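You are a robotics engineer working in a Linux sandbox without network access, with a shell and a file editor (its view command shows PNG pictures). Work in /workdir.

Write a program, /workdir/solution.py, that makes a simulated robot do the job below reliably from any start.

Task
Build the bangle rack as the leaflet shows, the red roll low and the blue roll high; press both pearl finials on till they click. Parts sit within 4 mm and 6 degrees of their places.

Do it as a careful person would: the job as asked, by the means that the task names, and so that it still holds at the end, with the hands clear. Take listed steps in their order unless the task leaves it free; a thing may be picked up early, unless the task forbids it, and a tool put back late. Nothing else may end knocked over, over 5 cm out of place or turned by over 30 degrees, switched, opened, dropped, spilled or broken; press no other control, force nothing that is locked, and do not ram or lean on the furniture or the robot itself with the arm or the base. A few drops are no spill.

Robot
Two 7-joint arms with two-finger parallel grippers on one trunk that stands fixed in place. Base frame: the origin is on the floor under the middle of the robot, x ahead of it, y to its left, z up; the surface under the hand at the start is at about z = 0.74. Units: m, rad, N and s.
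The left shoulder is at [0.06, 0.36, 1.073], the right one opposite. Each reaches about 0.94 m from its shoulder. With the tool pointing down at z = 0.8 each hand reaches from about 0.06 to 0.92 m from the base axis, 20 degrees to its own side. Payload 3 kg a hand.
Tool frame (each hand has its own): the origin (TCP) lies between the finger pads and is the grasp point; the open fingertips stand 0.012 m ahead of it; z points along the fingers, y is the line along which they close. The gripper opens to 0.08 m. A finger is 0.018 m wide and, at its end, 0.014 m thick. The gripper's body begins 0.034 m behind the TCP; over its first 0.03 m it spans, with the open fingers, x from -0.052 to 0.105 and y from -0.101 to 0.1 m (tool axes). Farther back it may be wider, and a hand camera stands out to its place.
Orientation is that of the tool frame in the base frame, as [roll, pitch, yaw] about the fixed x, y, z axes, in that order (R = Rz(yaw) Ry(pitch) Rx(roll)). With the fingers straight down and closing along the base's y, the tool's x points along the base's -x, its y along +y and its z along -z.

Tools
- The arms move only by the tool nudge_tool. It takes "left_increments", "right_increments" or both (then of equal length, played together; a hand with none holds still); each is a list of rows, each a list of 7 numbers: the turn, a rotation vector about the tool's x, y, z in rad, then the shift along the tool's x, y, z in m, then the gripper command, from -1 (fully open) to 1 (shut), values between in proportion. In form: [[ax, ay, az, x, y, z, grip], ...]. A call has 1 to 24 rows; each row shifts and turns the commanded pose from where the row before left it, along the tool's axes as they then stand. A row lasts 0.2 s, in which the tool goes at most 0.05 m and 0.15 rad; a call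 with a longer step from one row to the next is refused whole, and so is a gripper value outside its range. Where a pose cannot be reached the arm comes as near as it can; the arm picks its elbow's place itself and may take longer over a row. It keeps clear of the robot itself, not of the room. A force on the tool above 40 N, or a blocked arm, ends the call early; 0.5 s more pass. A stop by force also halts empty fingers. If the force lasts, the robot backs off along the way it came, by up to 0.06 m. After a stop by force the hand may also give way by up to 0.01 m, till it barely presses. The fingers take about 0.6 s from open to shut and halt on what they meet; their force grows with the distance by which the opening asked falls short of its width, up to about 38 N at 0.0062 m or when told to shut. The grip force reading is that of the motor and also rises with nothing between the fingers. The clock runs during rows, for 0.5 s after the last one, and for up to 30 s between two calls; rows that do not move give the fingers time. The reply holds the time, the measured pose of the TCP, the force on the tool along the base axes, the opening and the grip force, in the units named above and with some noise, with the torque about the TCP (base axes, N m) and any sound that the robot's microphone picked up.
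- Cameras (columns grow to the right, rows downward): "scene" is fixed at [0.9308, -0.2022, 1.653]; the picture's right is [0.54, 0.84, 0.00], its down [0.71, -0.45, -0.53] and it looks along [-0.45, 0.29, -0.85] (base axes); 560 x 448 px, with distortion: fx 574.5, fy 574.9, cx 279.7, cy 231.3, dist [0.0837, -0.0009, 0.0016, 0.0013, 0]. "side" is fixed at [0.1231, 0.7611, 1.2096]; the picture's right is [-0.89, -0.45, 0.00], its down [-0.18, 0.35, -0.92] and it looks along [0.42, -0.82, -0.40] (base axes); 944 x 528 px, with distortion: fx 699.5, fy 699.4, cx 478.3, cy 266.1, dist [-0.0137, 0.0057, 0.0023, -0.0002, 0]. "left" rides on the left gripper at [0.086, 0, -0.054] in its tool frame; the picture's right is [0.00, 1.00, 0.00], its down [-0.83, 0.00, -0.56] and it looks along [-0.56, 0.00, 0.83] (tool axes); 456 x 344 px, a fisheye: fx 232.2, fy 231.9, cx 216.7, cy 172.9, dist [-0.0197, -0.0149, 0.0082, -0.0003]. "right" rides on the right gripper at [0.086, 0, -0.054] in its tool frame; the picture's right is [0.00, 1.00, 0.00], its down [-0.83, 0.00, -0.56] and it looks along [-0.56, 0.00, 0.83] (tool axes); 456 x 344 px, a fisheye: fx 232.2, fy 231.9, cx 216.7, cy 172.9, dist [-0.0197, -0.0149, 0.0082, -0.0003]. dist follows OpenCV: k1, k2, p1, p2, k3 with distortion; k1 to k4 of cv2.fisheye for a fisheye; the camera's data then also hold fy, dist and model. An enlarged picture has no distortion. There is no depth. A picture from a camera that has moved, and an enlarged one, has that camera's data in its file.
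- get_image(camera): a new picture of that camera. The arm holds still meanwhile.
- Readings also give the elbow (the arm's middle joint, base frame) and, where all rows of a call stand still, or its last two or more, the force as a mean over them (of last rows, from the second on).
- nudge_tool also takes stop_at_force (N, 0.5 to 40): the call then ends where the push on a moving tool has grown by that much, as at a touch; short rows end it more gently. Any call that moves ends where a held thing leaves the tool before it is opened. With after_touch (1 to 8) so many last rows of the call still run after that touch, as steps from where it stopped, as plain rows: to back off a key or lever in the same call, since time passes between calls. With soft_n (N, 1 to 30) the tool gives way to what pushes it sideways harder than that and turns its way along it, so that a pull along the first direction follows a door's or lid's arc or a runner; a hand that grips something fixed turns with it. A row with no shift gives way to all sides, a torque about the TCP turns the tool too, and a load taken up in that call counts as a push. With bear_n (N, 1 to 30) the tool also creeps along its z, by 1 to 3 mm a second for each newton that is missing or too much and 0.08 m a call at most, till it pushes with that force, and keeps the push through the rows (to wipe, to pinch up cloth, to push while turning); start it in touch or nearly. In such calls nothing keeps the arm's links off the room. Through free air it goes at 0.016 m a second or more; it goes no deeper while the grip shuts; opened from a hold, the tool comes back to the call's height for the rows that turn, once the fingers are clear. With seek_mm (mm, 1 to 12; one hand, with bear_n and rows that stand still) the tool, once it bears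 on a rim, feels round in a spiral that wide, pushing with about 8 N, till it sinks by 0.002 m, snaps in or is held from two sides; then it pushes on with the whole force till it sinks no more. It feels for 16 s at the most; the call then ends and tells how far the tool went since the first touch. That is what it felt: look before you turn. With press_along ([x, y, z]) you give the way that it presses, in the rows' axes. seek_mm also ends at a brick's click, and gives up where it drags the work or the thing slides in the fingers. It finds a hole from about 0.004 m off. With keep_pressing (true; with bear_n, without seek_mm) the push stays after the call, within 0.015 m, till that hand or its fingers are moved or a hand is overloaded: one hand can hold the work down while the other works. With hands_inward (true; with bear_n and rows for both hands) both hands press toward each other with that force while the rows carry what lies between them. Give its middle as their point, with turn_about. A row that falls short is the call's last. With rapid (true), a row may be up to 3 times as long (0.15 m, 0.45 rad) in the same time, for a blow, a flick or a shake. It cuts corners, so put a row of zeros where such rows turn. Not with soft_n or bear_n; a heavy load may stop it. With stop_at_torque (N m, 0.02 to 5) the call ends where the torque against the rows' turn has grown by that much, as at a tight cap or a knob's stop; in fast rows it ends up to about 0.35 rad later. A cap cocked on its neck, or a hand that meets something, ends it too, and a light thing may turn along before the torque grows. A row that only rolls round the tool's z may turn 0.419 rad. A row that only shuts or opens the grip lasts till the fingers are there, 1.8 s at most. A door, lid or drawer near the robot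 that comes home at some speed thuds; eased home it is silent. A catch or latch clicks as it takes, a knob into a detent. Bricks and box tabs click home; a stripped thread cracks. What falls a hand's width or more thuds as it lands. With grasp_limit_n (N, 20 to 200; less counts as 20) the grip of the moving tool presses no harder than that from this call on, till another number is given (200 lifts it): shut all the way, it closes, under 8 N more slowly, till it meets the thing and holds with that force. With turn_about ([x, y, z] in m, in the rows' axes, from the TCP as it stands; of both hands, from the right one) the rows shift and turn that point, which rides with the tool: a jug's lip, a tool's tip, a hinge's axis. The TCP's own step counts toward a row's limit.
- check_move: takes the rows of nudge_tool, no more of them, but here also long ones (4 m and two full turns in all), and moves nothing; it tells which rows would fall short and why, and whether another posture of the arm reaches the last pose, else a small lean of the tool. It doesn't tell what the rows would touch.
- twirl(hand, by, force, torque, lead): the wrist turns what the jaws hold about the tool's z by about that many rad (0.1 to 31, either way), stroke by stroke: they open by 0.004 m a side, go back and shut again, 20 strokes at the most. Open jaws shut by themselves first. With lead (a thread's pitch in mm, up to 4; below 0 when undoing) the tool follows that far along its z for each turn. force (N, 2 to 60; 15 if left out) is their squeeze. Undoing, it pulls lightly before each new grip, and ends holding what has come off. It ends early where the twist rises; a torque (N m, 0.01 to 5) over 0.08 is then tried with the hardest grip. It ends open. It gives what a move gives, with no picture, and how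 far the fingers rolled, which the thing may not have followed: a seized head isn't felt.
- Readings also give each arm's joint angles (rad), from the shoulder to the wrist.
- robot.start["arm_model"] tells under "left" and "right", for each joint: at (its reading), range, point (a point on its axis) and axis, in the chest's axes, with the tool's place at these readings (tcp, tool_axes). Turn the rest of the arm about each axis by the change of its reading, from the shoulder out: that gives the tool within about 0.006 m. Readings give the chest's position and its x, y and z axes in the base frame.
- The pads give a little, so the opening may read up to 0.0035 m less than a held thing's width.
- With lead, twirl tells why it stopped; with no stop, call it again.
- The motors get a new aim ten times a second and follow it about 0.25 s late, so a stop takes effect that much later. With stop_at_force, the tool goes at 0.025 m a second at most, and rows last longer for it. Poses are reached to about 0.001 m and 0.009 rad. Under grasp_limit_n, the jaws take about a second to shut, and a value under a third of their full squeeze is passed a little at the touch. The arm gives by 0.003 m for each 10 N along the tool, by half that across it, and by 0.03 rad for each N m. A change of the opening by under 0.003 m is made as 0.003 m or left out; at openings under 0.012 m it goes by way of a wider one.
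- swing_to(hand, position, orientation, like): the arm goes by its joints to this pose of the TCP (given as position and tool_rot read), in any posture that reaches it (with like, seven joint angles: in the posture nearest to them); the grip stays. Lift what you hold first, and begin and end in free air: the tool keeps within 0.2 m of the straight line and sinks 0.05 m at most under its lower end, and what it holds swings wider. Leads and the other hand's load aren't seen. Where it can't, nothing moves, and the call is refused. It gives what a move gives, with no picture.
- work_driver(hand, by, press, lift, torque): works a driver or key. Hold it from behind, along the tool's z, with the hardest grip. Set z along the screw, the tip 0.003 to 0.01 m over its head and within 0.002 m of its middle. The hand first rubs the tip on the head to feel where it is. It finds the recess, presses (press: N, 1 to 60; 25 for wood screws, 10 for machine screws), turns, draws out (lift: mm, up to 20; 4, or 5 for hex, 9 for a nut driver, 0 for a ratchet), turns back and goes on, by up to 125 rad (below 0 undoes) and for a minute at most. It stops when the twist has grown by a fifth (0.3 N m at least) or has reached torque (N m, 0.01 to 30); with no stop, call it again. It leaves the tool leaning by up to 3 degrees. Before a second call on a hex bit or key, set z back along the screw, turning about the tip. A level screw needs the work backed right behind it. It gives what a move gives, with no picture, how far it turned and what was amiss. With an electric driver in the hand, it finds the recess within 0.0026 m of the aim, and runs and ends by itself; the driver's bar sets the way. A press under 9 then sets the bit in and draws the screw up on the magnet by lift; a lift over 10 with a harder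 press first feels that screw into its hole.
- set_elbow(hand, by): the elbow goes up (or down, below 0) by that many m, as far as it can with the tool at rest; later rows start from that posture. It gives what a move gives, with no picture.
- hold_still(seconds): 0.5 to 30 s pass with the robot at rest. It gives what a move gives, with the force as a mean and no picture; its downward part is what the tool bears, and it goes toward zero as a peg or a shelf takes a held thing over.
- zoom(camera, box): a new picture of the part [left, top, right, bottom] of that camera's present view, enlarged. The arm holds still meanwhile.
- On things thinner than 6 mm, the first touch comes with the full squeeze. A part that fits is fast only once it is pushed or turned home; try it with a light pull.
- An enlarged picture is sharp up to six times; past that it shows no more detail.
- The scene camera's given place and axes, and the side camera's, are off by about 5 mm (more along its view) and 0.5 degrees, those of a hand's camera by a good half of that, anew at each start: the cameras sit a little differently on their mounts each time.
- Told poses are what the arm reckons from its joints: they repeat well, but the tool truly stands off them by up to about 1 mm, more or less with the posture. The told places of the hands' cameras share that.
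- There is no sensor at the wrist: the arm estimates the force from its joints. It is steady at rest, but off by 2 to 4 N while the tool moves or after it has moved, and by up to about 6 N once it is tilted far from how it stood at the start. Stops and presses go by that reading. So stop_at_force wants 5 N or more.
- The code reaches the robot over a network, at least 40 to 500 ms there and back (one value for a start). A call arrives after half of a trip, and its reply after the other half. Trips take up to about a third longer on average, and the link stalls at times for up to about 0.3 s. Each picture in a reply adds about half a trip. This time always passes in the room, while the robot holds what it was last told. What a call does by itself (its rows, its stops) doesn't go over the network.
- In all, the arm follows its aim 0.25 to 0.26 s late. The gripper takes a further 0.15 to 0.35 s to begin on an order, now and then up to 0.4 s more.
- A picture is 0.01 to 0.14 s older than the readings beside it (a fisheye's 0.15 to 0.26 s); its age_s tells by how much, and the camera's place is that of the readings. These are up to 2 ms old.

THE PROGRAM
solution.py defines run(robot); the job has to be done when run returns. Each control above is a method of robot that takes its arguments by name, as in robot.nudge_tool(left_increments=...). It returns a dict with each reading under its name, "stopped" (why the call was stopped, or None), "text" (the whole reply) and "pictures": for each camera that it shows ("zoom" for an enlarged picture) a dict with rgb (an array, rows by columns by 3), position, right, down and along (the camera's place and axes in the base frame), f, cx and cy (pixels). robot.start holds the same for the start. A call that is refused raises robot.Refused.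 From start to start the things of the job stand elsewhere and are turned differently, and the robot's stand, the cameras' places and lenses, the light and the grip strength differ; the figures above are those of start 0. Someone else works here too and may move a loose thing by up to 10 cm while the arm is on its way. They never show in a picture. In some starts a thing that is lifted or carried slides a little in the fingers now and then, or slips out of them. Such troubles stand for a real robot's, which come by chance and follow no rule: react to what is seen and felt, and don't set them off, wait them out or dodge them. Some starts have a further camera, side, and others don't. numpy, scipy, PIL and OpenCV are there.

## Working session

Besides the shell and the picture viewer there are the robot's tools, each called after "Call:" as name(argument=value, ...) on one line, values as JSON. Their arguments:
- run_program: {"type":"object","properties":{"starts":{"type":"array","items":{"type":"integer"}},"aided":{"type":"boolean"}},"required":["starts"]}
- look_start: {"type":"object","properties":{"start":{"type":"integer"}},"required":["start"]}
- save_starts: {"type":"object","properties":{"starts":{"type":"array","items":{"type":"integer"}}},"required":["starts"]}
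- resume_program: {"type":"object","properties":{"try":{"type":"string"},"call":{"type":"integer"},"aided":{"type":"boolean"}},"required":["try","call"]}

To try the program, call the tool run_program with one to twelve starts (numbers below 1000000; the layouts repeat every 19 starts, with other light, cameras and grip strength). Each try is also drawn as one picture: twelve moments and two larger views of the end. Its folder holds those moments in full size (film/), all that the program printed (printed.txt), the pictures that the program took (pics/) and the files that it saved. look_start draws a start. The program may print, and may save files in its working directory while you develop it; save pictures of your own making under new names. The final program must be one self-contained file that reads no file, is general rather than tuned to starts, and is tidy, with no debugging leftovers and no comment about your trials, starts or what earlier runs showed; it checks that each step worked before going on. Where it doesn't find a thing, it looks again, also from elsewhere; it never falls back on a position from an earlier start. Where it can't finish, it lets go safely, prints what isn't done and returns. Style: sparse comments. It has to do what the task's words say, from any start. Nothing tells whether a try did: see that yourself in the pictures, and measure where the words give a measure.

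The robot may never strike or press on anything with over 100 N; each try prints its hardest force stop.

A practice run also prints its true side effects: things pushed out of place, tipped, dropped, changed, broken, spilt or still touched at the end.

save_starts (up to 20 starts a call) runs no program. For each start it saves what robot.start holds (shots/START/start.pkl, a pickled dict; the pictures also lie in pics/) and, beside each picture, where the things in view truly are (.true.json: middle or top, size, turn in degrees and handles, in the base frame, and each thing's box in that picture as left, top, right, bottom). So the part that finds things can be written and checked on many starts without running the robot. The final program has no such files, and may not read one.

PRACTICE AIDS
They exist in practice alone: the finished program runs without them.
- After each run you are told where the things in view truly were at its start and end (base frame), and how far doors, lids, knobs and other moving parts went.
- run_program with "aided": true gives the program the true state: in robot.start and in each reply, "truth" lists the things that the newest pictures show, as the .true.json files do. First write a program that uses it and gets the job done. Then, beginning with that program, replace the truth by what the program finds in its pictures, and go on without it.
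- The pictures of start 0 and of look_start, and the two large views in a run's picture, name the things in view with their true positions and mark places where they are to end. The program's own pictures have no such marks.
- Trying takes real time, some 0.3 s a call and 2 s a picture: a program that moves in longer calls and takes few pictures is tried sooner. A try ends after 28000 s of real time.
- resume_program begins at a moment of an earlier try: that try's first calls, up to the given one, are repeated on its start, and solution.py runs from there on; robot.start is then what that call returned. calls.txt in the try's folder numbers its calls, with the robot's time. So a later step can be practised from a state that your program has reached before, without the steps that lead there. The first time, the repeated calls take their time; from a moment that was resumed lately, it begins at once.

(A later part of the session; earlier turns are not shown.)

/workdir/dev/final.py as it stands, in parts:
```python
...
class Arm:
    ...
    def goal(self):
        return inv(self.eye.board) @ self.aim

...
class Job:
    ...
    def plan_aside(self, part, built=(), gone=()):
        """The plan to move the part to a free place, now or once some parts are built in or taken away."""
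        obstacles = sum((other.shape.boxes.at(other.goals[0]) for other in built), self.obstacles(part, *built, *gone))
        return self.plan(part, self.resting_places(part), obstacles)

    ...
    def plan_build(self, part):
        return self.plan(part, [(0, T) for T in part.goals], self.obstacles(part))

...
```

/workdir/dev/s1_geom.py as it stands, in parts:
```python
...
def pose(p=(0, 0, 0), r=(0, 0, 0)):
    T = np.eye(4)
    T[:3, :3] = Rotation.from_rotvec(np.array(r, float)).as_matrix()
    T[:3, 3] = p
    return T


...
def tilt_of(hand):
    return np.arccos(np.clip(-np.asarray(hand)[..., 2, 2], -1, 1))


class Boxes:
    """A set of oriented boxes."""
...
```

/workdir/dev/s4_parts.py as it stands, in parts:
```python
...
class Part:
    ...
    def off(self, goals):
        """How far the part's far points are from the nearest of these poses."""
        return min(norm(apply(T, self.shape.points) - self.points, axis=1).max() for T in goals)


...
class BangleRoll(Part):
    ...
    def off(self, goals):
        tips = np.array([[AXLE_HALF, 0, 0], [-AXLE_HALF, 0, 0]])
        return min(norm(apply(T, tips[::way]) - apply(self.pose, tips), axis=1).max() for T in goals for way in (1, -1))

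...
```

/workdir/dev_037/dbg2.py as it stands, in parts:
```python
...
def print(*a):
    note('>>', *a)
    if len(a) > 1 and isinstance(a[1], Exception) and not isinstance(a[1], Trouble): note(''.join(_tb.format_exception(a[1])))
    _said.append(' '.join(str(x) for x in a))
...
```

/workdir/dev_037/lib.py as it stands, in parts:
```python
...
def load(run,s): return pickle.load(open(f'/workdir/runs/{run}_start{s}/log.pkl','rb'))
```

```bash
cd /workdir/dev; sed -n 400,790p s5_job.py
```

```text
            p, miss = meeting(sightings)
            if miss > 3 * MM:
                return False
            part.lay(p)
            if len(sightings) < 2:
                continue
            hole, plainness = find_hole(sightings, blockers)
            low = p[2] - surface_at(p) < 8.7 * MM
            part.hunch = hole * (plainness > (0.12 if low else 0.04))
            if plainness > 0.33:
                part.lay(p, hole)
            stands = low and plainness < 0.12 and any(unit(view.place - p)[2] > 0.95 for view, _ in sightings)
            if stands or plainness > 1 or len(sightings) > 3 and not 0.25 < plainness < 0.6:
                break
        taken = [other.pose for other in self.finials if other is not part and other.pose is not None]
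        if len(sightings) < 2 or part.off(taken) < 12 * MM:
            return False
        return part.middle[2] - surface_at(part.middle) > 4 * MM and blockers.distance(part.middle[None])[0] < 14 * MM

    def locate(self, part):
        if part.pose is None or not self.study(part):
            self.search(part)

    # handling

    def confirm(self, arm, part):
        """A last look before the grasp; passed over where it has failed once at a place that closer looks upheld."""
        before, middle = part.pose, part.middle
        view = arm.look(middle + (part.points - middle) * 1.1, 60)
        if part.follow(view, self.obstacles(part), 4 * MM) and part.off([before]) < 5 * MM:
            return
        part.pose = before
        if norm(part.missed_at - middle) > 4 * MM:
            part.missed_at = middle
            raise Trouble('the %s is not seen where it lay' % part.name)

    def take(self, part, plan):
        straight, slanted = [room_costs(plan.hand[None], plan.opening, self.obstacles(part), s)[0] for s in (0, SLANT)]
        slant = SLANT if isinstance(part, Finial) and slanted < straight else 0
        arm, grip, back = plan.arm, inv(part.pose) @ plan.hand, pose((0, 0, -APPROACH - slant))
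        part.failed_grasps.append(plan.hand)
        self.travel(arm, raised(plan.hand @ back, 0.015))
        arm.jaws(plan.opening)
        self.confirm(arm, part)
        hand = part.pose @ grip
        arm.go(hand @ back)
        if arm.touch(hand, 7) and norm(arm.tool[:3, 3] - hand[:3, 3]) > 2.5 * MM:
            arm.go(hand @ back)
            raise Trouble('the fingers met something on the way to the %s' % part.name)
        if not (-4.5 * MM < arm.jaws(part.pinch) - part.width_in(hand) < 1.5 * MM and part.held_by(arm)):
            arm.jaws(plan.opening)
            arm.go(hand @ back)
            raise Trouble('the fingers did not close on the %s' % part.name)
        part.failed_grasps.pop()
        self.held, self.grip = (arm, part), inv(arm.tool) @ part.pose
        self.grip[1, 3] -= (inv(arm.tool) @ hand)[1, 3]
        arm.go(arm.goal @ pose((0, 0, -slant)) if slant else raised(arm.goal, 0.03), step=0.015)
        self.check_hold()

    def check_hold(self):
        """Looks at the held part and brings its pose up to date."""
        arm, part = self.held
        part.pose = arm.tool @ self.grip
        if part.held_by(arm):
            near = part.points[norm(part.points - arm.camera_at(arm.tool)[:3, 3], axis=1) < 0.125]
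            view = arm.look(near if len(near) else part.points, 90)
            part.pose = arm.tool @ self.grip
            if part.in_hand(view, arm.tool, self.obstacles(part)):
                self.grip = inv(arm.tool) @ part.pose
        if not part.held_by(arm):
            raise Trouble('the %s slipped out of the fingers' % part.name)

    def bring(self, choices, height):
        """Carries the held part over the best (cost, pose) goal of the first choice that has one; gives that pose."""
        arm, part = self.held
        part.pose = arm.tool @ self.grip
        for goals in choices:
            plan = best_plan([arm], part, [(0.0, arm.tool, 0.0)], goals, self.obstacles(part), True)
            if plan:
                vias = way_round(part.middle, plan.goal[:3, 3]) if isinstance(part, Finial) else []
                self.carry(arm, part, raised(plan.goal @ inv(self.grip), height), vias)
                return plan.goal
        raise Trouble('the %s cannot be put down as it is held' % part.name)

    def let_go(self):
        arm, part = self.held
        part.pose = arm.tool @ self.grip
        self.held = None
        arm.jaws(part.width_in(arm.tool) + part.play)
        arm.go(arm.goal @ pose((0, 0, -APPROACH)), step=0.015)

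    def set_down(self):
        """At a resting place, or just over one if the fingers stand out too far, or else on the table as it is held."""
        arm, part = self.held
        places = self.resting_places(part)
        lowest = min(gripper(0.08).lowest(arm.tool), part.shape.boxes.lowest(part.pose))
        as_held = pose((*-part.middle[:2], MM - lowest)) @ part.pose
        choices = [[(cost, raised(T, up)) for cost, T in places] for up in (0, 3 * MM, 6 * MM)]
        on_table = [(0, placed(x, y, TABLE, yaw) @ as_held) for x, y in TABLE_SPOTS for yaw in YAWS]
        choices.append(self.free(part, on_table))
        goal = self.bring(choices, {Finial: 0.01, End: TAB + SAG}.get(type(part), 0.005 + SAG))
        part.rests.append(goal)
        if isinstance(part, Plate) and goal[2, 2] > 0.999:
            self.lower_in(goal)
        else:
            self.check_hold()
            arm.touch(raised(goal @ inv(self.grip), -0.002), 5)
        self.let_go()

    def seen_goal(self, goal):
        """The goal as this hand's camera finds it from the parts that make it."""
        arm, part = self.held
        ends = [end for end in self.ends if end.done and not isinstance(part, End)]
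        if isinstance(part, Finial):
            ends = [end for end in ends if end.side * goal[1, 3] > 0]
        things = [(END, end.goals[0]) for end in ends] or [(PLINTH, np.eye(4))]
        points = np.concatenate([apply(T, shape.points) for shape, T in things])
        near = points[norm(points - goal[:3, 3], axis=1) < (0.04 if isinstance(part, Finial) else 0.1)]
        view = arm.look(near, 90)
        sigma = [0.0015, 0.0015, 0.0006, 0.003, 0.003, 0.005]
        fit = fit_group([view], things, pose(goal[:3, 3]), sigma, 2 * MM, self.others(*ends))
        return fit.motion @ goal if fit.share > 0.5 else goal

    def put_in(self, headroom):
        part = self.held[1]
        self.lower_in(self.bring([[(0, T) for T in part.goals]], part.entry + headroom))

    def lower_in(self, goal):
        """Lowers the held part into a slot or onto a peg, by feel if it keeps landing on the rim."""
        arm, part = self.held
        for by_feel in (False, False, True, True):
            self.check_hold()
            seen = self.seen_goal(goal)
            hand = seen @ inv(self.grip)
            arm.go(raised(hand, max(arm.goal[2, 3] - hand[2, 3], part.entry + 0.005)), raised(hand, part.entry + 0.005))
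            self.rig.settle()
            arm.touch(raised(hand, -0.005), 8)
            if by_feel and isinstance(part, (End, Finial)) and arm.tool[2, 3] > hand[2, 3] + 4 * MM:
                arm.seek(10, 3 * MM)
            self.check_hold()
            if part.middle[2] - apply(seen, part.shape.points)[:, 2].mean() < part.sunk or self.clicked():
                return
            arm.go(raised(arm.tool, 0.012))
        raise Trouble('the %s does not go into its place' % part.name)

    def recover(self):
        """After a trouble: leaves nothing in the fingers and gets the hands up."""
        for arm in self.arms:
            if arm.astray():
                arm.lose_aim()
        if self.held:
            arm, part = self.held
            part.pose = arm.tool @ self.grip
            if part.held_by(arm):
                try:
                    arm.go(raised(arm.goal, 0.02))
                    self.check_hold()
                    self.set_down()
                except Trouble:
                    if self.held and part.held_by(arm):
                        arm.touch(raised(arm.tool, TABLE - arm.tool[2, 3]), 6)
            if self.held:
                self.held = None
                arm.jaws(arm.width + 0.02)
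                part.lose()
        for arm in self.arms:
            arm.rise()

    def free(self, part, places):
        """Those of the (cost, pose) places that no loose part is near; one that was tried before costs more."""
        built = [other for other in self.parts if other.done]
        poses = np.array([T for _, T in places])
        gaps = part.shape.boxes.clearance(poses, self.others(part, *built) + self.keep_clear, 0.07)
        gaps[part.shape.boxes.clearance(poses, self.others(part) + self.leaflet) < -MM] = 0
        costs = np.array([cost for cost, _ in places]) + 20 * (0.07 - gaps)
        for rest in part.rests:
            same_tilt = np.abs(poses[:, 2, 2] - rest[2, 2]) < 0.01
            costs += 2 * same_tilt * (norm(poses[:, :3, 3] - rest[:3, 3], axis=1) < 0.05)
        return [(cost, T) for cost, T, gap in zip(costs, poses, gaps) if gap > 0.015]

    def resting_places(self, part):
        return self.free(part, part.resting_places(all(end.done for end in self.ends)))

    def plan(self, part, goals, obstacles):
        grasps = open_grasps(part, part.grasps(), obstacles)
        plan = best_plan(self.arms, part, grasps, goals, obstacles)
        if isinstance(part, Finial) and (plan is None or plan.cost > 2.5 and part.tilt < 0.3):
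            grasps += open_grasps(part, tight_grasps(part.middle, obstacles), obstacles, SLANT)
            plan = best_plan(self.arms, part, grasps, goals, obstacles)
        return plan

    def plan_aside(self, part, built=(), gone=()):
        """The plan to move the part to a free place, now or once some parts are built in or taken away."""
        obstacles = sum((other.shape.boxes.at(other.goals[0]) for other in built), self.obstacles(part, *built, *gone))
        return self.plan(part, self.resting_places(part), obstacles)

    def in_the_way(self, part):
        """What has to go for the part to be taken: a loose part, or the last ones of a rack that shuts it in."""
        loose = [other for other in self.parts if other is not part and other.pose is not None and not other.done]
        upper = [other for other in self.parts[4:1:-1] if other is not part and other.done]
        ends = [end for end in self.ends if end is not part and end.done and end.side in self.bare_sides()]
        choices = [[other] for other in loose] + [upper[:count + 1] for count in range(len(upper))]
        choices += [upper + [end] for end in ends] + [upper + ends] * (len(ends) > 1)
        return next((gone for gone in choices if self.plan_aside(part, gone=gone) and self.plan_aside(gone[0])), [])

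    def make_room(self, part):
        self.keep_clear = Boxes.of((-70, 70, -70, 70, -300, 300)).at(pose(part.middle))
        for other in self.in_the_way(part):
            self.locate(other)
            self.set_aside(other, False)
            self.locate(other)
        self.keep_clear = Boxes()
        self.locate(part)

    def sweep(self, part):
        """Pushes a finial out of a narrow place with the shut fingertips; tells whether there is a way to."""
        plan = best_sweep(self.arms, part, self.obstacles(part)) if len(part.sweeps) < 5 else None
        if plan is None:
            return False
        arm, back = plan.arm, pose((0, 0, -APPROACH - SLANT))
        part.sweeps.append(plan.hand)
        self.travel(arm, raised(plan.hand @ back, 0.015))
        arm.jaws(0)
        arm.go(plan.hand @ back)
        if not arm.touch(plan.hand, 7) or norm(arm.tool[:3, 3] - plan.hand[:3, 3]) < 2.5 * MM:
            arm.touch(plan.goal, 7)
            part.pose = pose((*(arm.tool - plan.hand)[:2, 3], 0)) @ part.pose
        arm.go(arm.goal @ back)
        self.follow_board()
        return True

    def set_aside(self, part, make_room=True):
        plan = self.plan_aside(part)
        if isinstance(part, Finial) and (plan is None or part.eludes()) and self.sweep(part):
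            return
        if plan is None and make_room:
            self.make_room(part)
            plan = self.plan_aside(part)
        if plan is None:
            raise Trouble('there is no room to take the %s' % part.name)
        part.done = False
        self.take(part, plan)
        self.set_down()
        self.follow_board()

    def bare_sides(self):
        return [s for s in (1, -1) if not any(f.done and f.middle[1] * s > 0 for f in self.finials)]

    def free_pegs(self):
        return [placed(PEG[0], s * SLOT_Y, SEAT + END_TOP + PEARL_FLAT, yaw) for s in self.bare_sides() for yaw in YAWS]

    def plan_build(self, part):
        return self.plan(part, [(0, T) for T in part.goals], self.obstacles(part))

    def clear_ahead(self):
        """Moves loose parts out of places where the growing rack would shut them in."""
        for part in self.rolls + self.finials:
            steps = [other for other in self.parts[:min(self.parts.index(part), 5)] if not other.done]
            if part.done or not steps:
                continue
            if part.pose is None:
                self.locate(part)

            def cost_after(count):
                plan = self.plan_aside(part, steps[:count])
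                return plan.cost if plan else np.inf

            now = cost_after(0)
            if now + 1 < cost_after(len(steps)) and all(now < cost_after(n) + 0.5 for n in range(1, len(steps))):
                self.locate(part)
                self.set_aside(part)
                self.locate(part)

    def build(self, part):
        for _ in range(5):
            if part is not self.next_part():
                return
            self.locate(part)
            if self.sits(part):
                return
            plan = self.plan_build(part)
            if plan is None:
                self.set_aside(part)
                continue
            self.take(part, plan)
            self.put_in(SAG)
            self.let_go()
        raise Trouble('the %s does not get into its place' % part.name)

    def sits(self, part):
        part.done = part.off(part.goals) < part.slack
        return part.done

    def mount(self, part):
        """Turns a finial till it stands free on its flat, sets it on a peg and presses it till it clicks."""
        part.goals, forces = self.free_pegs(), [34, 25]
        for _ in range(9):
            if part is not self.next_part():
                return
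            self.locate(part)
            self.rig.sounds.clear()
            stands = part.tilt < 0.3 and self.obstacles(part).distance(part.middle[None] + [0, 0, 0.004])[0] > 10 * MM
            plan = self.plan_build(part) if stands else None
            if plan:
                self.take(part, plan)
                self.put_in(0.014)
                if not self.clicked():
                    plan.arm.jaws(0)
                    plan.arm.push(raised(plan.arm.goal, -0.012), 24)
                self.let_go()
            elif part.tilt > 0.3 or part.off(part.goals) > part.slack:
                self.set_aside(part)
            elif forces:
                self.press_on(part, forces.pop())
            else:
                self.doubts.append('a finial is pressed on its peg, but no click was heard')
                break
            if self.clicked():
                break
        else:
            raise Trouble('a finial does not get onto its peg')
        part.pose, part.done = min(part.goals, key=lambda T: part.off([T])), True
        self.rig.sounds.clear()

    def press_on(self, part, force):
        peg = min(part.goals, key=lambda T: part.off([T]))[:3, 3]
        tops = [hand_pose(peg + [0, 0, PEARL_R + TIP], yaw) for yaw in YAWS[::3]]
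        arm, top = min(product(self.arms, tops), key=lambda option: strain(*option) + option[0].parked)
        self.travel(arm, raised(top, 0.02))
        arm.jaws(0)
        arm.push(raised(top, -0.014), force)
        arm.go(raised(top, 0.02))

    def clicked(self):
        return any(word in sound for sound in self.rig.sounds for word in ('snap', 'click'))

    def inspect(self):
        """Looks the rack over, more closely where in doubt, and marks the parts that have left their places."""
        self.follow_board()
        view = self.overview((0.03, 0), np.concatenate([part.points for part in self.parts]) * [1.15, 1.15, 1])
        for part in self.parts[2:]:
            before = part.pose
            if not (view and part.follow(view, self.obstacles(part), 3 * MM) and self.sits(part)):
                part.pose = before
                part.done = self.study(part) and self.sits(part)

    def attempt(self, step, tries):
        for count in range(1, tries + 1):
            try:
                if count > 1:
                    self.recover()
                    self.follow_board()
                return step()
            except MISHAPS as trouble:
                print('trouble:', trouble)
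        raise Trouble('gave up after %d tries' % tries)

    def next_part(self):
        return next((part for part in self.parts if not part.done), None)

    def complete(self):
        for part in islice(iter(self.next_part, None), 20):
            if isinstance(part, Finial):
                self.attempt(lambda: self.mount(part), 6)
            else:
                self.attempt(self.clear_ahead, 4)
                self.attempt(lambda: self.build(part), 6)

    def run(self):
        self.attempt(self.find_board, 2)
        for arm in self.arms:
            self.attempt(lambda: self.calibrate(arm), 3)
        self.attempt(self.survey, 3)
        self.complete()
        self.attempt(self.inspect, 2)
        self.complete()


def run(robot):
    job = Job(robot)
    for step in [job.run, job.recover] + [arm.park for arm in job.arms]:
        try:
            step()
        except MISHAPS as trouble:
            print('stopped:', trouble)
    missing = [part.name for part in job.parts if not part.done] + job.doubts
    print('not done: ' + ', '.join(missing) if missing else 'the rack is built')
```

```bash
cd /workdir/dev; cat stress.py only.py; cat lib.py; cat ed.py; cat dbg.py dbg2.py | head -150; cat b3.py
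```

```text
_carry = Job.carry
_S = dict(n=0, rng=None, building=False, stuck=0)
_put = Job.put_in
def _put2(self, headroom):
    _S['building'] = True
    try: return _put(self, headroom)
    finally: _S['building'] = False
Job.put_in = _put2
def _carry2(self, arm, part, T, vias):
    if _S['rng'] is None:
        _S['rng'] = np.random.default_rng(int(abs(self.rig.robot.start['left_position'][0] * 1e4 + self.rig.robot.start['right_position'][1] * 1e5)) + SEED)
    k = self.parts.index(part)
    if _S['building'] and k in KINDS and _S.setdefault(k, 0) < NDROP:
        _S[k] += 1
        f = _S['rng'].uniform(*globals().get('FRANGE', (0.15, 1.0)))
        go = arm.go
        def partial(*targets, **o):
            poses = arm.path(arm.goal, targets, 0.025, 0.12)
            arm.go = go
            n = max(1, int(round(len(poses) * f)))
            if n > 4: go(*poses[:n - 4], **o); poses = poses[n - 4:]; n = 4
            poses = poses[:n + 2]
            rows = arm.rows(poses)
            hold = arm.squeeze
            for r in rows[max(0, n - 2):]: r[6] = float(1 - (arm.width + 0.005) / 0.04)
            rows += [[0.0] * 6 + [rows[-1][6]]] * 2
            arm.send(rows); arm.lose_aim(); arm.jaws((1 - hold) * 0.04)
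            raise Trouble('FORCED DROP %s f%.2f at %s' % (part.name, f, np.round(arm.tool[:3, 3] * 1e3)))
        arm.go = partial
    return _carry(self, arm, part, T, vias)
Job.carry = _carry2
def _attempt(self, step, tries):
    count, first = 0, True
    while count < tries:
        try:
            if not first:
                self.recover()
                self.follow_board()
            first = False
            return step()
        except MISHAPS as trouble:
            print('trouble:', trouble)
            count = 1 if 'FORCED' in str(trouble) else count + 1
    raise Trouble('gave up after %d tries' % tries)
Job.attempt = _attempt
_sg = Spy.__getattr__
def _sg2(self, name):
    if self.n > 1400: self.n -= 1000
    return _sg(self, name)
Spy.__getattr__ = _sg2
_states = []
_loc = Job.locate
def _loc2(self, part):
    _loc(self, part)
    _states.append(dict(n=self.rig.robot.n, k=self.parts.index(part), poses=[None if p.pose is None else p.pose.copy() for p in self.parts], done=[p.done for p in self.parts], leaflet=(self.leaflet.frames, self.leaflet.halves), board=self.arms[0].eye.board.copy()))
    _pickle.dump(dict(states=_states, start={k: v for k, v in self.rig.robot.start.items() if k != 'truth'}), open('states.pkl', 'wb'))
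Job.locate = _loc2
_pr = _print
def _print(s): _pr('drops %s; %s' % ({k: v for k, v in _S.items() if isinstance(k, int)}, ' | '.join(x[9:50] for x in _said if 'FORCED' not in x)[-300:]))
Job.next_part = lambda self: next((p for p in self.parts[:UPTO] if not p.done), None)
Job.inspect = lambda self: None
import pickle,json,time,glob,sys
for _f in ['/workdir/dev/'+n+'.py' for n in 's1_geom s2_see s2b_find s3_arm s4_parts s5_job'.split()]: exec(compile(open(_f).read(),_f,'exec'))
np.set_printoptions(suppress=True,linewidth=200)
def fmt(T): return '%s %s' % (np.round(T[:3, 3] * 1e3, 1), np.round(turn_of(T) * 1e3))
def log_of(run): return pickle.load(open(glob.glob(f'/workdir/runs/{run}*/log.pkl')[0],'rb'))
def view_of(l,eye=None):
    if eye is None:
        eye=Eye(l['cam'],None); eye.board=l['board']; eye.mount=l['mount']
    v=View(eye,l['picture'],Boxes(*l['hands']),l.get('told'))
    return v
def sheet(ims,cols,name='/workdir/dev/v.png',size=None):
    ims=[np.clip(i,0,255).astype(np.uint8) for i in ims]
    if size: ims=[cv2.resize(i,(int(i.shape[1]*size/i.shape[0]),size),interpolation=cv2.INTER_AREA) for i in ims]
    h=max(i.shape[0] for i in ims); w=max(i.shape[1] for i in ims)
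    ims=[np.pad(i,((0,h-i.shape[0]),(0,w-i.shape[1]),(0,0))) for i in ims]
    while len(ims)%cols: ims.append(ims[0]*0)
    cv2.imwrite(name,np.vstack([np.hstack(ims[i:i+cols]) for i in range(0,len(ims),cols)])[:,:,::-1])
def draw(v,items,up=1):
    im=cv2.resize(v.rgb.astype(np.uint8),None,fx=up,fy=up,interpolation=cv2.INTER_CUBIC)
    for sh,T in items:
        eye=apply(inv(T),v.place); P=sh.outline(eye)[0]; P=P[sh.visible(eye)]
        for q in v.project(apply(T,P)):
            if abs(q).max()<3000: cv2.circle(im,tuple(np.round(((q+0.5)*up-0.5)*16).astype(int)),16,(0,255,0),-1,cv2.LINE_AA,4)
    return im
class FakeRobot:
    def __init__(s,n): s.start=pickle.load(open(f'/workdir/shots/{n}/start.pkl','rb'))
def truth_of(n): return json.load(open(glob.glob(f'/workdir/shots/{n}/**/*scene.true.json',recursive=True)[0]))
def load(run,s): return pickle.load(open(f'/workdir/runs/{run}_start{s}/log.pkl','rb'))
def sub(f,a,b,n=1):
    s=open(f).read(); assert s.count(a)>=1,(f,a); open(f,'w').write(s.replace(a,b) if n==0 else s.replace(a,b,n))
def between(f,a,b,new):
    s=open(f).read(); i=s.index(a); j=s.index(b,i) if b else len(s); open(f,'w').write(s[:i]+new+s[j:])


import pickle as _pickle, time as _time
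LOG = []
def fmt(T):
    return '%s %s' % (np.round(T[:3, 3] * 1e3, 1), np.round(turn_of(T) * 1e3))
class Spy:
    def __init__(self, robot):
        self._r = robot; self.start = robot.start; self.Refused = robot.Refused; self.n = 0; self.truth = robot.start.get('truth')
    def __getattr__(self, name):
        def f(**k):
            self.n += 1
            if self.n > 1500: raise RuntimeError('too many calls')
            r = getattr(self._r, name)(**k)
            if r.get('truth'): self.truth = r['truth']
            if name not in ('zoom', 'get_image', 'check_move'):
                known = ('t:', 'left_', 'right_', 'chest', 'stops so far', 'left joints allow', 'right joints allow')
                extra = [l for l in r['text'].split('\n') if not l.startswith(known)]
                if extra and not (len(extra) == 1 and 'as much as was asked' in extra[0]): note('   #%d' % self.n, name, [e.replace("the force on the tool changed by as much as was asked; the commanded pose now lies on the row's line, as far along as the tool got", 'TOUCH') for e in extra])
            return r
        return f
_picture = Rig.picture
def _logged(self, eye, box=None):
    v = _picture(self, eye, box)
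    LOG.append(dict(n=getattr(self.robot, 'n', 0), cam=eye.name, picture=v.picture, told=v.told, board=eye.board.copy(), mount=eye.mount.copy(), hands=(v.hands.frames, v.hands.halves),
                    arms={a.name: (a.tool, a.width, a.camera_in_tool, a.eye.board.copy(), a.eye.mount.copy()) for a in self.arms}, truth=getattr(self.robot, 'truth', None)))
    return v
Rig.picture = _logged
def save_log():
    _pickle.dump(LOG, open('log.pkl', 'wb'))
_out = []
def note(*a):
    _out.append(' '.join(str(x) for x in a))
def save_notes():
    open('notes.txt', 'w').write('\n'.join(_out) + '\n')
import traceback as _tb
_J = {}
def _truth_err(part):
    job = _J['job']; tr = job.rig.robot.truth
    if not tr or part.pose is None or 'P' not in _J: return ''
    key = {End: 'rack end', Rail: 'tie rail', BangleRoll: 'bangle roll', Finial: 'pearl finial'}[type(part)]
    c = apply(part.pose, {End: (0.005, 0, 0.0705), Rail: (0, 0, 0.014)}.get(type(part), (0, 0, 0)))
    ts = [(np.array(t['centre']) - _J['P'], t) for t in tr if t['name'] == key]
    if not ts: return 'est %s no truth' % np.round(c * 1e3, 1)
    p, t = min(ts, key=lambda x: norm(x[0] - c))
    return 'est %s err %s yaw %s tilt %s' % (np.round(c * 1e3, 1), np.round((c - p) * 1e3, 1), t['yaw'], t['tilt'])
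def _wrap(cls, name, after):
    f = getattr(cls, name)
    def g(self, *a, **k):
        t0 = _time.process_time()
        r = f(self, *a, **k)
        s = after(self, r, *a)
        dt = _time.process_time() - t0
        if s is not None: note('#%d t%.0f %s %s%s' % (_J['job'].rig.robot.n, _J['job'].rig.state['t'], name, s, ' cpu%.1f' % dt if dt > 1.5 else ''))
        return r
    setattr(cls, name, g)
def _p(part): return '%s L%d sh %.2f %s' % (part.name, len(LOG) - 1, _J.get('sh', -1), _truth_err(part)) if 'job' in _J else None
def _plan(p): return None if p is None else '%s c%.2f hand %s w%.3f to %s t%.0f' % (p.arm.name, p.cost, np.round(p.arm.coordinates(p.hand) * [1e3, 1e3, 1e3, 1, 1, 1], 1), p.opening, np.round(p.goal[:2, 3] * 1e3), np.degrees(np.arccos(p.goal[2, 2].clip(-1, 1))))
def _hold(job):
    a, part = job.held
    return '%s tool %s F %s w %.4f grip %s' % (_p(part), np.round(a.tool[:3, 3] * 1e3, 1), a.force, a.width, np.round(job.grip[:3, 3] * 1e3, 1))
_wrap(Job, 'spot', lambda s, r, part, *a: '%s %s' % (r, _p(part)))
_wrap(Job, 'study', lambda s, r, part, *a: None if isinstance(part, Finial) else '%s %s off %.1f' % (r, _p(part), part.off(part.goals) * 1e3))
_wrap(Job, 'study_finial', lambda s, r, part: '%s %s hole %s' % (r, _p(part), None if part.pose is None else np.round(np.degrees(part.tilt))))
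_take = Job.take
def _take2(self, part, plan):
    note('#%d take %s %s' % (self.rig.robot.n, part.name, _plan(plan))); return _take(self, part, plan)
Job.take = _take2
_wrap(Job, 'clear_ahead', lambda s, r: '')
_wrap(Job, 'check_hold', lambda s, r: _hold(s))
_wrap(Arm, 'touch', lambda s, r, *a: '%s tool %s F %s' % (r, np.round(s.tool[:3, 3] * 1e3, 1), s.force))
_wrap(Job, 'seen_goal', lambda s, r, goal: 'L%d sh %.2f shift %s' % (len(LOG) - 1, _J.get('sh', -1), np.round((r[:3, 3] - goal[:3, 3]) * 1e3, 1)))
_wrap(Job, 'build', lambda s, r, part: '%s done %s' % (part.name, part.done))
_wrap(Job, 'mount', lambda s, r, part: 'done %s' % part.done)
_wrap(Job, 'in_the_way', lambda s, r, part: str([p.name for p in r]))
_wrap(Arm, 'easy_way', lambda s, r, *a: None if r else 'False held %s' % bool(_J['job'].held))
_wrap(Job, 'recover', lambda s, r: '')
_wrap(Job, 'inspect', lambda s, r: str([p.done for p in s.parts]))
_wrap(Job, 'confirm', lambda s, r, arm, part: _p(part))
_wrap(Job, 'press_on', lambda s, r, *a: '')
_wrap(Job, 'bring', lambda s, r, *a: fmt(r))
_wrap(Arm, 'push', lambda s, r, T, f: '%s tool %s F %s' % (r, np.round(s.tool[:3, 3] * 1e3, 1), s.force) if f > 10 else None)
_wrap(Arm, 'calibrate', lambda s, r: '%s sh %.2f board %s' % (s.name, _J.get('sh', -1), fmt(pose(-_J.get('P', np.zeros(3))) @ s.eye.board)))
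_wrap(Arm, 'seek', lambda s, r, *a: 'tool %s' % np.round(s.tool[:3, 3] * 1e3, 1))
_fh = find_hole
def find_hole(sg, b):
    r = _fh(sg, b); p, miss = meeting(sg)
    note('      hole n%d tilt %.0f dark %.3f h %.1f miss %.1f' % (len(sg), np.degrees(np.arccos(-r[0][2])), r[1], (p[2] - surface_at(p)) * 1e3, miss * 1e3)); return r
_init = Job.__init__
def _init2(self, robot):
    _init(self, robot); _J['job'] = self
    for t in robot.truth or []:
        if t['name'] == 'rack plinth': _J['P'] = np.array(t['centre']) - [0, 0, 0.011]
Job.__init__ = _init2
_pic2 = Rig.picture
def _pic3(self, eye, box=None):
    v = _pic2(self, eye, box)
    job = _J['job']
    LOG[-1].update(parts=[(p.name, None if p.pose is None else p.pose.copy()) for p in job.parts], P=_J.get('P'), fixed=(job.obstacles(*job.parts).frames, job.obstacles(*job.parts).halves), leaflet=(job.leaflet.frames, job.leaflet.halves), done=[p.done for p in job.parts], held=job.held and job.parts.index(job.held[1]), grip=getattr(job, 'grip', None))
    note_elbow(self)
    return v
Rig.picture = _pic3
def note_elbow(rig):
    for a in rig.arms:
        e = a.read('elbow')
        if abs(e[1]) > 0.53: note('ELBOW', a.name, e, a.read('joint angles'))
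_print = print
_said = []
def print(*a):
    note('>>', *a)
    if len(a) > 1 and isinstance(a[1], Exception) and not isinstance(a[1], Trouble): note(''.join(_tb.format_exception(a[1])))
    _said.append(' '.join(str(x) for x in a))
_run = run
def run(robot):
    np.set_printoptions(suppress=True, linewidth=200)
    try: _run(Spy(robot))
    except Exception: note(_tb.format_exc()); _print(_tb.format_exc()[-500:])
    finally:
        import resource; note('maxrss', resource.getrusage(0).ru_maxrss // 1000, 'cpu', round(_time.process_time()))
        save_notes(); save_log()
        _print(' | '.join(s[:70] for s in _said if not s.startswith('done'))[-400:])
_wrap(Job, 'sweep', lambda s, r, part: '%s %s' % (r, _p(part)))
_fi = Fit.__init__
def _fi2(self, *a, **k):
    _fi(self, *a, **k); _J['sh'] = self.share
Fit.__init__ = _fi2
_fb = Job.follow_board
def _fb2(self):
    before = [a.eye.board.copy() for a in self.arms]
    n = len(LOG)
    _fb(self)
    if len(LOG) > n:
        note('#%d follow_board L%d sh %.2f moved %s' % (self.rig.robot.n, len(LOG) - 1, _J.get('sh', -1), fmt(inv(before[0]) @ self.arms[0].eye.board)))
Job.follow_board = _fb2
_mb = match_board
def match_board(*a):
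    r = _mb(*a); note('   match_board %.2f %s' % (r[0], fmt(r[1]))); return r
from lib import *
import re
from multiprocessing import Pool
def one(a):
    run,s=a; out=[]
    log=load(run,s)
    notes=open(f'/workdir/runs/{run}_start{s}/notes.txt').read()
    n=0
    for kind,L in re.findall(r'(study|spot) \w+ tie rail L(\d+)',notes):
        L=int(L); n+=1
        if n>7 or L+1>=len(log): break
        l=log[L]
        t=[t for t in l['truth'] or [] if t['name']=='tie rail']
        if not t: continue
        c,tilt=np.array(t[0]['centre'])-l['P'],t[0]['tilt']
        bl=Boxes(*l['fixed'])
        for nm,p in l['parts']:
            if 'end' in nm and p is not None: bl=bl+END.boxes.at(p)
        r=Rail('r'); t0=time.time()
        if kind=='study':
            guess=l['parts'][2][1]; views=[view_of(log[i]) for i in (L-1,L)]
            if guess is None: continue
            gs=[guess]
        else:
            views=[view_of(x) for x in log[:L+1] if x['cam']!='scene' and x['picture'].get('model')=='fisheye'][-(2 if n>1 else 5):]; gs=r.goals[:1]+r.homes
        ok=r.make_out(views,gs,bl,FIXTURES,Boxes(*l['leaflet']),0.5)
        if ok:
            e=(apply(r.pose,(0,0,0.014))-c)*1e3; dt=np.degrees(np.arccos(r.pose[2,2]))-tilt
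            out.append('%s%d %s'%(kind[:2],L,'ok' if norm(e)<2.5 and abs(dt)<5 else 'BAD %s %.0f'%(np.round(e),dt))+' %.0fs'%(time.time()-t0))
        else: out.append('%s%d none'%(kind[:2],L))
    return '%s %s: '%(run,s)+', '.join(out)
jobs=[('042',s) for s in (40013,2009,2021,2023,2016,2022,2008,2020)]+[('035',s) for s in (2003,2011,3019,3038,3075)]+[('038',s) for s in (2013,2017,2018,2019)]
with Pool(4) as p:
    for o in p.imap(one,jobs): print(o,flush=True)
```

```bash
cd /workdir; ls runs | tail -40; ls runs/042_start2021 | head -20; nproc; free -g
```

```text
037_start2018
037_start2019
037_start2020
037_start2021
037_start2022
037_start2023
038_start2013
038_start2017
038_start2018
038_start2019
039_start40005
039_start40006
039_start40007
039_start40008
039_start40009
039_start40010
039_start40011
039_start40012
039_start40013
039_start40014
039_start40015
039_start40016
040_start40013
041_start40013
042_start2008
042_start2009
042_start2016
042_start2020
042_start2021
042_start2022
042_start2023
042_start40013
043_start2000
043_start2002
043_start2005
043_start2007
043_start2010
043_start2012
043_start2014
043_start2018
calls.txt
film
film.png
log.pkl
notes.txt
pics
printed.txt
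solution.py
states.pkl
2
               total        used        free      shared  buff/cache   available
Mem:               3           0           2           0           0           3
Swap:              0           0           0
```

```bash
cd /workdir/dev; cat > p1.py <<'EOF'
from lib import *
class R:
    def __init__(s, start): s.start = start
def job_of(S, st):
    job = Job(R(S['start']))
    for a in job.arms: a.eye.board = st['board']; a.calibrated = True
    for p, T, d in zip(job.parts, st['poses'], st['done']): p.pose, p.done = T, d
    job.leaflet = Boxes(*st['leaflet'])
    return job
def desc(p):
    c = p.middle * 1e3
    return 'c %s tilt %.0f long-slope %.0f' % (np.round(c), np.degrees(np.arccos(np.clip(p.pose[2, 2], -1, 1))), np.degrees(np.arcsin(p.pose[2, 0])))
def pl(p): return None if p is None else '%s c%.1f tilt %.2f w%.0f to %s t%.0f' % (p.arm.name, p.cost, tilt_of(p.hand), p.opening * 1e3, np.round(p.goal[:3, 3] * 1e3), np.degrees(np.arccos(p.goal[2, 2].clip(-1, 1))))
def states(pattern, kinds):
    for f in sorted(glob.glob(f'/workdir/runs/{pattern}/states.pkl')):
        S = pickle.load(open(f, 'rb')); last = None
        for i, st in enumerate(S['states']):
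            if st['k'] not in kinds: continue
            T = st['poses'][st['k']]
            if last is not None and np.abs(T - last).max() < 0.01: continue
            last = T
            yield f.split('/')[3], i, S, st
if __name__ == '__main__':
    for name, i, S, st in states(sys.argv[1], eval(sys.argv[2])):
        job = job_of(S, st); p = job.parts[st['k']]
        if p.off(p.homes + p.goals) < 0.02: continue
        t0 = time.time()
        b = job.plan_build(p)
        a = None if b else job.plan_aside(p)
        print(name, i, desc(p), '| build', pl(b), '| aside', pl(a), '%.0fs' % (time.time() - t0), flush=True)
EOF
python3 p1.py '042*' '[2]'
```

```text
042_start2008 5 c [-122.   -2.   -4.] tilt 95 long-slope -1 | build None | aside None 0s
042_start2008 6 c [-121.  -17.   -5.] tilt 92 long-slope -2 | build None | aside None 0s
042_start2008 7 c [-121.   -7.   -4.] tilt 92 long-slope -1 | build None | aside None 0s
042_start2008 8 c [-121.    4.    0.] tilt 93 long-slope -1 | build None | aside None 0s
042_start2008 9 c [-122.   22.    1.] tilt 95 long-slope 0 | build None | aside None 0s
042_start2008 10 c [-124.    0.   12.] tilt 132 long-slope -0 | build None | aside None 0s
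042_start2008 12 c [-124.    0.   11.] tilt 132 long-slope -0 | build None | aside None 0s
042_start2009 5 c [-29.   1. 100.] tilt 7 long-slope 0 | build right c0.5 tilt 0.13 w20 to [ 0.  0. 89.] t0 | aside None 0s
042_start2009 6 c [ -2.  -0. 115.] tilt 138 long-slope 0 | build None | aside left c8.7 tilt 0.85 w44 to [ 87. 368. -10.] t90 1s
042_start2009 7 c [ 81. 379. -10.] tilt 90 long-slope 0 | build None | aside left c6.5 tilt 0.40 w44 to [ 40.  12. 123.] t20 0s
042_start2009 8 c [ 45.  13. 135.] tilt 150 long-slope -0 | build None | aside None 0s
042_start2016 5 c [-44.   0.  82.] tilt 180 long-slope 0 | build None | aside None 0s
042_start2021 5 c [-98.   1.   9.] tilt 46 long-slope 1 | build None | aside None 0s
042_start2021 6 c [-96.   1.  11.] tilt 47 long-slope 0 | build None | aside None 0s
042_start2021 8 c [-98.   1.   9.] tilt 46 long-slope 1 | build None | aside None 0s
042_start2021 9 c [-96.   0.  11.] tilt 47 long-slope 0 | build None | aside None 0s
042_start2021 10 c [-98.   1.   8.] tilt 45 long-slope 1 | build None | aside None 0s
042_start2021 11 c [-96.   0.  11.] tilt 47 long-slope 0 | build None | aside None 0s
042_start2021 12 c [-98.   1.   9.] tilt 45 long-slope 1 | build None | aside None 0s
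042_start2021 14 c [-96.   0.  12.] tilt 46 long-slope 0 | build None | aside None 0s
042_start2023 5 c [-148.   -7.   -1.] tilt 113 long-slope 2 | build None | aside None 0s
042_start40013 5 c [-83.  -1.  10.] tilt 122 long-slope 0 | build None | aside None 0s
```

```bash
cd /workdir/dev; diff final_037.py <(cat s1_geom.py s2_see.py s2b_find.py s3_arm.py s4_parts.py s5_job.py); python3 -c "import mujoco" ; python3 p1.py '043*' '[0,1]' | grep -v 'build [lr]'
```

```text
80a81,84
> def turn_about(p, r):
>     return pose(p, r) @ pose(np.negative(p))
> 
> 
793c797
<             nearness = 0.09 / (to_eye ** 2).sum(1)
---
>             nearness = 0.09 / np.maximum((to_eye ** 2).sum(1), 0.03) * (p[:, 0, 2] < 0.17)
1243a1248,1250
>     def look_alikes(self, fit):
>         return []
> 
1259,1262c1266,1272
<         """Fits the guesses and, if they fit poorly, whatever shows the part's colour."""
<         def merit(fit):
<             likelihood = np.exp(-2 * norm(fit.pose[:3, 3] - self.last)) * (1 if fit in expected else 0.9)
<             return fit.count * (fit.share - 0.3) * likelihood
---
>         """Fits the guesses and, if they fit poorly, whatever shows the part's colour; then the best's look-alikes."""
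>         def fits_of(poses, sigma, reach):
>             return [fit for fit in (self.fit(prepared, T, sigma, reach, blockers) for T in poses) if fit.count > 20]
> 
>         def merit(fit, favoured=()):
>             likelihood = np.exp(-2 * norm(fit.pose[:3, 3] - self.last)) * (1 if fit in favoured else 0.9)
>             return fit.share > least, fit.count * (fit.share - 0.3) * likelihood
1265,1268c1275,1277
<         expected = [self.fit(prepared, T, self.sigma, 6 * MM, blockers) for T in guesses]
<         variants = [T for guess in guesses for T in self.variants(guess)]
<         fits = expected + [self.fit(prepared, T, self.sigma, 6 * MM, blockers) for T in variants]
<         if max([fit.share for fit in fits if fit.count > 20], default=0) < 0.8:
---
>         expected = fits_of(guesses, self.sigma, 6 * MM)
>         fits = expected + fits_of([T for guess in guesses for T in self.variants(guess)], self.sigma, 6 * MM)
>         if max([fit.share for fit in fits], default=0) < 0.8:
1270,1275c1279,1286
<             found = hunt(self.shape, self.twins, self.edge_weight, evidence)
<             fits += [self.fit(prepared, T, self.loose_sigma, 4 * MM, blockers) for T in found]
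<         fits = [fit for fit in fits if fit.count > 20 and fit.share > least]
<         if fits:
<             self.pose = max(fits, key=merit).pose
<         return bool(fits)
---
>             fits += fits_of(hunt(self.shape, self.twins, self.edge_weight, evidence), self.loose_sigma, 4 * MM)
>         if not fits:
>             return False
>         best = max(fits, key=lambda fit: merit(fit, expected))
>         best = max([best] + fits_of(self.look_alikes(best), self.loose_sigma, 4 * MM), key=merit)
>         if best.share > least:
>             self.pose = best.pose
>         return best.share > least
1381a1393,1397
> 
>     def look_alikes(self, fit):
>         """Upside down or, if it fits poorly, rolled any way about its length."""
>         rolls = [(PI, 0)] if fit.share > 0.85 else product(YAWS[::2], (0, 8 * MM))
>         return [raised(fit.pose, up) @ turn_about((0, 0, RAIL_NOTCH), (roll, 0, 0)) for roll, up in rolls]
043_start2000 8 c [-41. -53.  30.] tilt 88 long-slope 1 | build None | aside right c3.2 tilt 0.21 w72 to [  40. -150.    0.] t0 0s
043_start2002 6 c [-40. -80.  26.] tilt 90 long-slope -0 | build None | aside right c9.0 tilt 0.00 w72 to [ 122. -325.   -8.] t90 0s
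043_start2005 6 c [  87. -105.   21.] tilt 106 long-slope 9 | build None | aside right c5.3 tilt 0.32 w72 to [  0. -75.   4.] t0 0s
043_start2014 5 c [ 86. -94.  22.] tilt 106 long-slope 9 | build None | aside left c5.5 tilt 0.55 w72 to [ 40. 150.   0.] t0 0s
043_start2014 6 c [ 83. -94.  23.] tilt 107 long-slope 9 | build None | aside left c5.8 tilt 0.57 w72 to [ 40. 150.   0.] t0 0s
043_start2014 8 c [ 79. 380.  -8.] tilt 90 long-slope -0 | build None | aside left c4.8 tilt 0.70 w72 to [ 40. 150.   0.] t0 0s
043_start2014 10 c [ 27. -50.  27.] tilt 90 long-slope 0 | build None | aside left c4.3 tilt 0.25 w72 to [ 40. 150.   0.] t0 0s
043_start2018 1 c [94. 55. 19.] tilt 101 long-slope -14 | build None | aside None 0s
```

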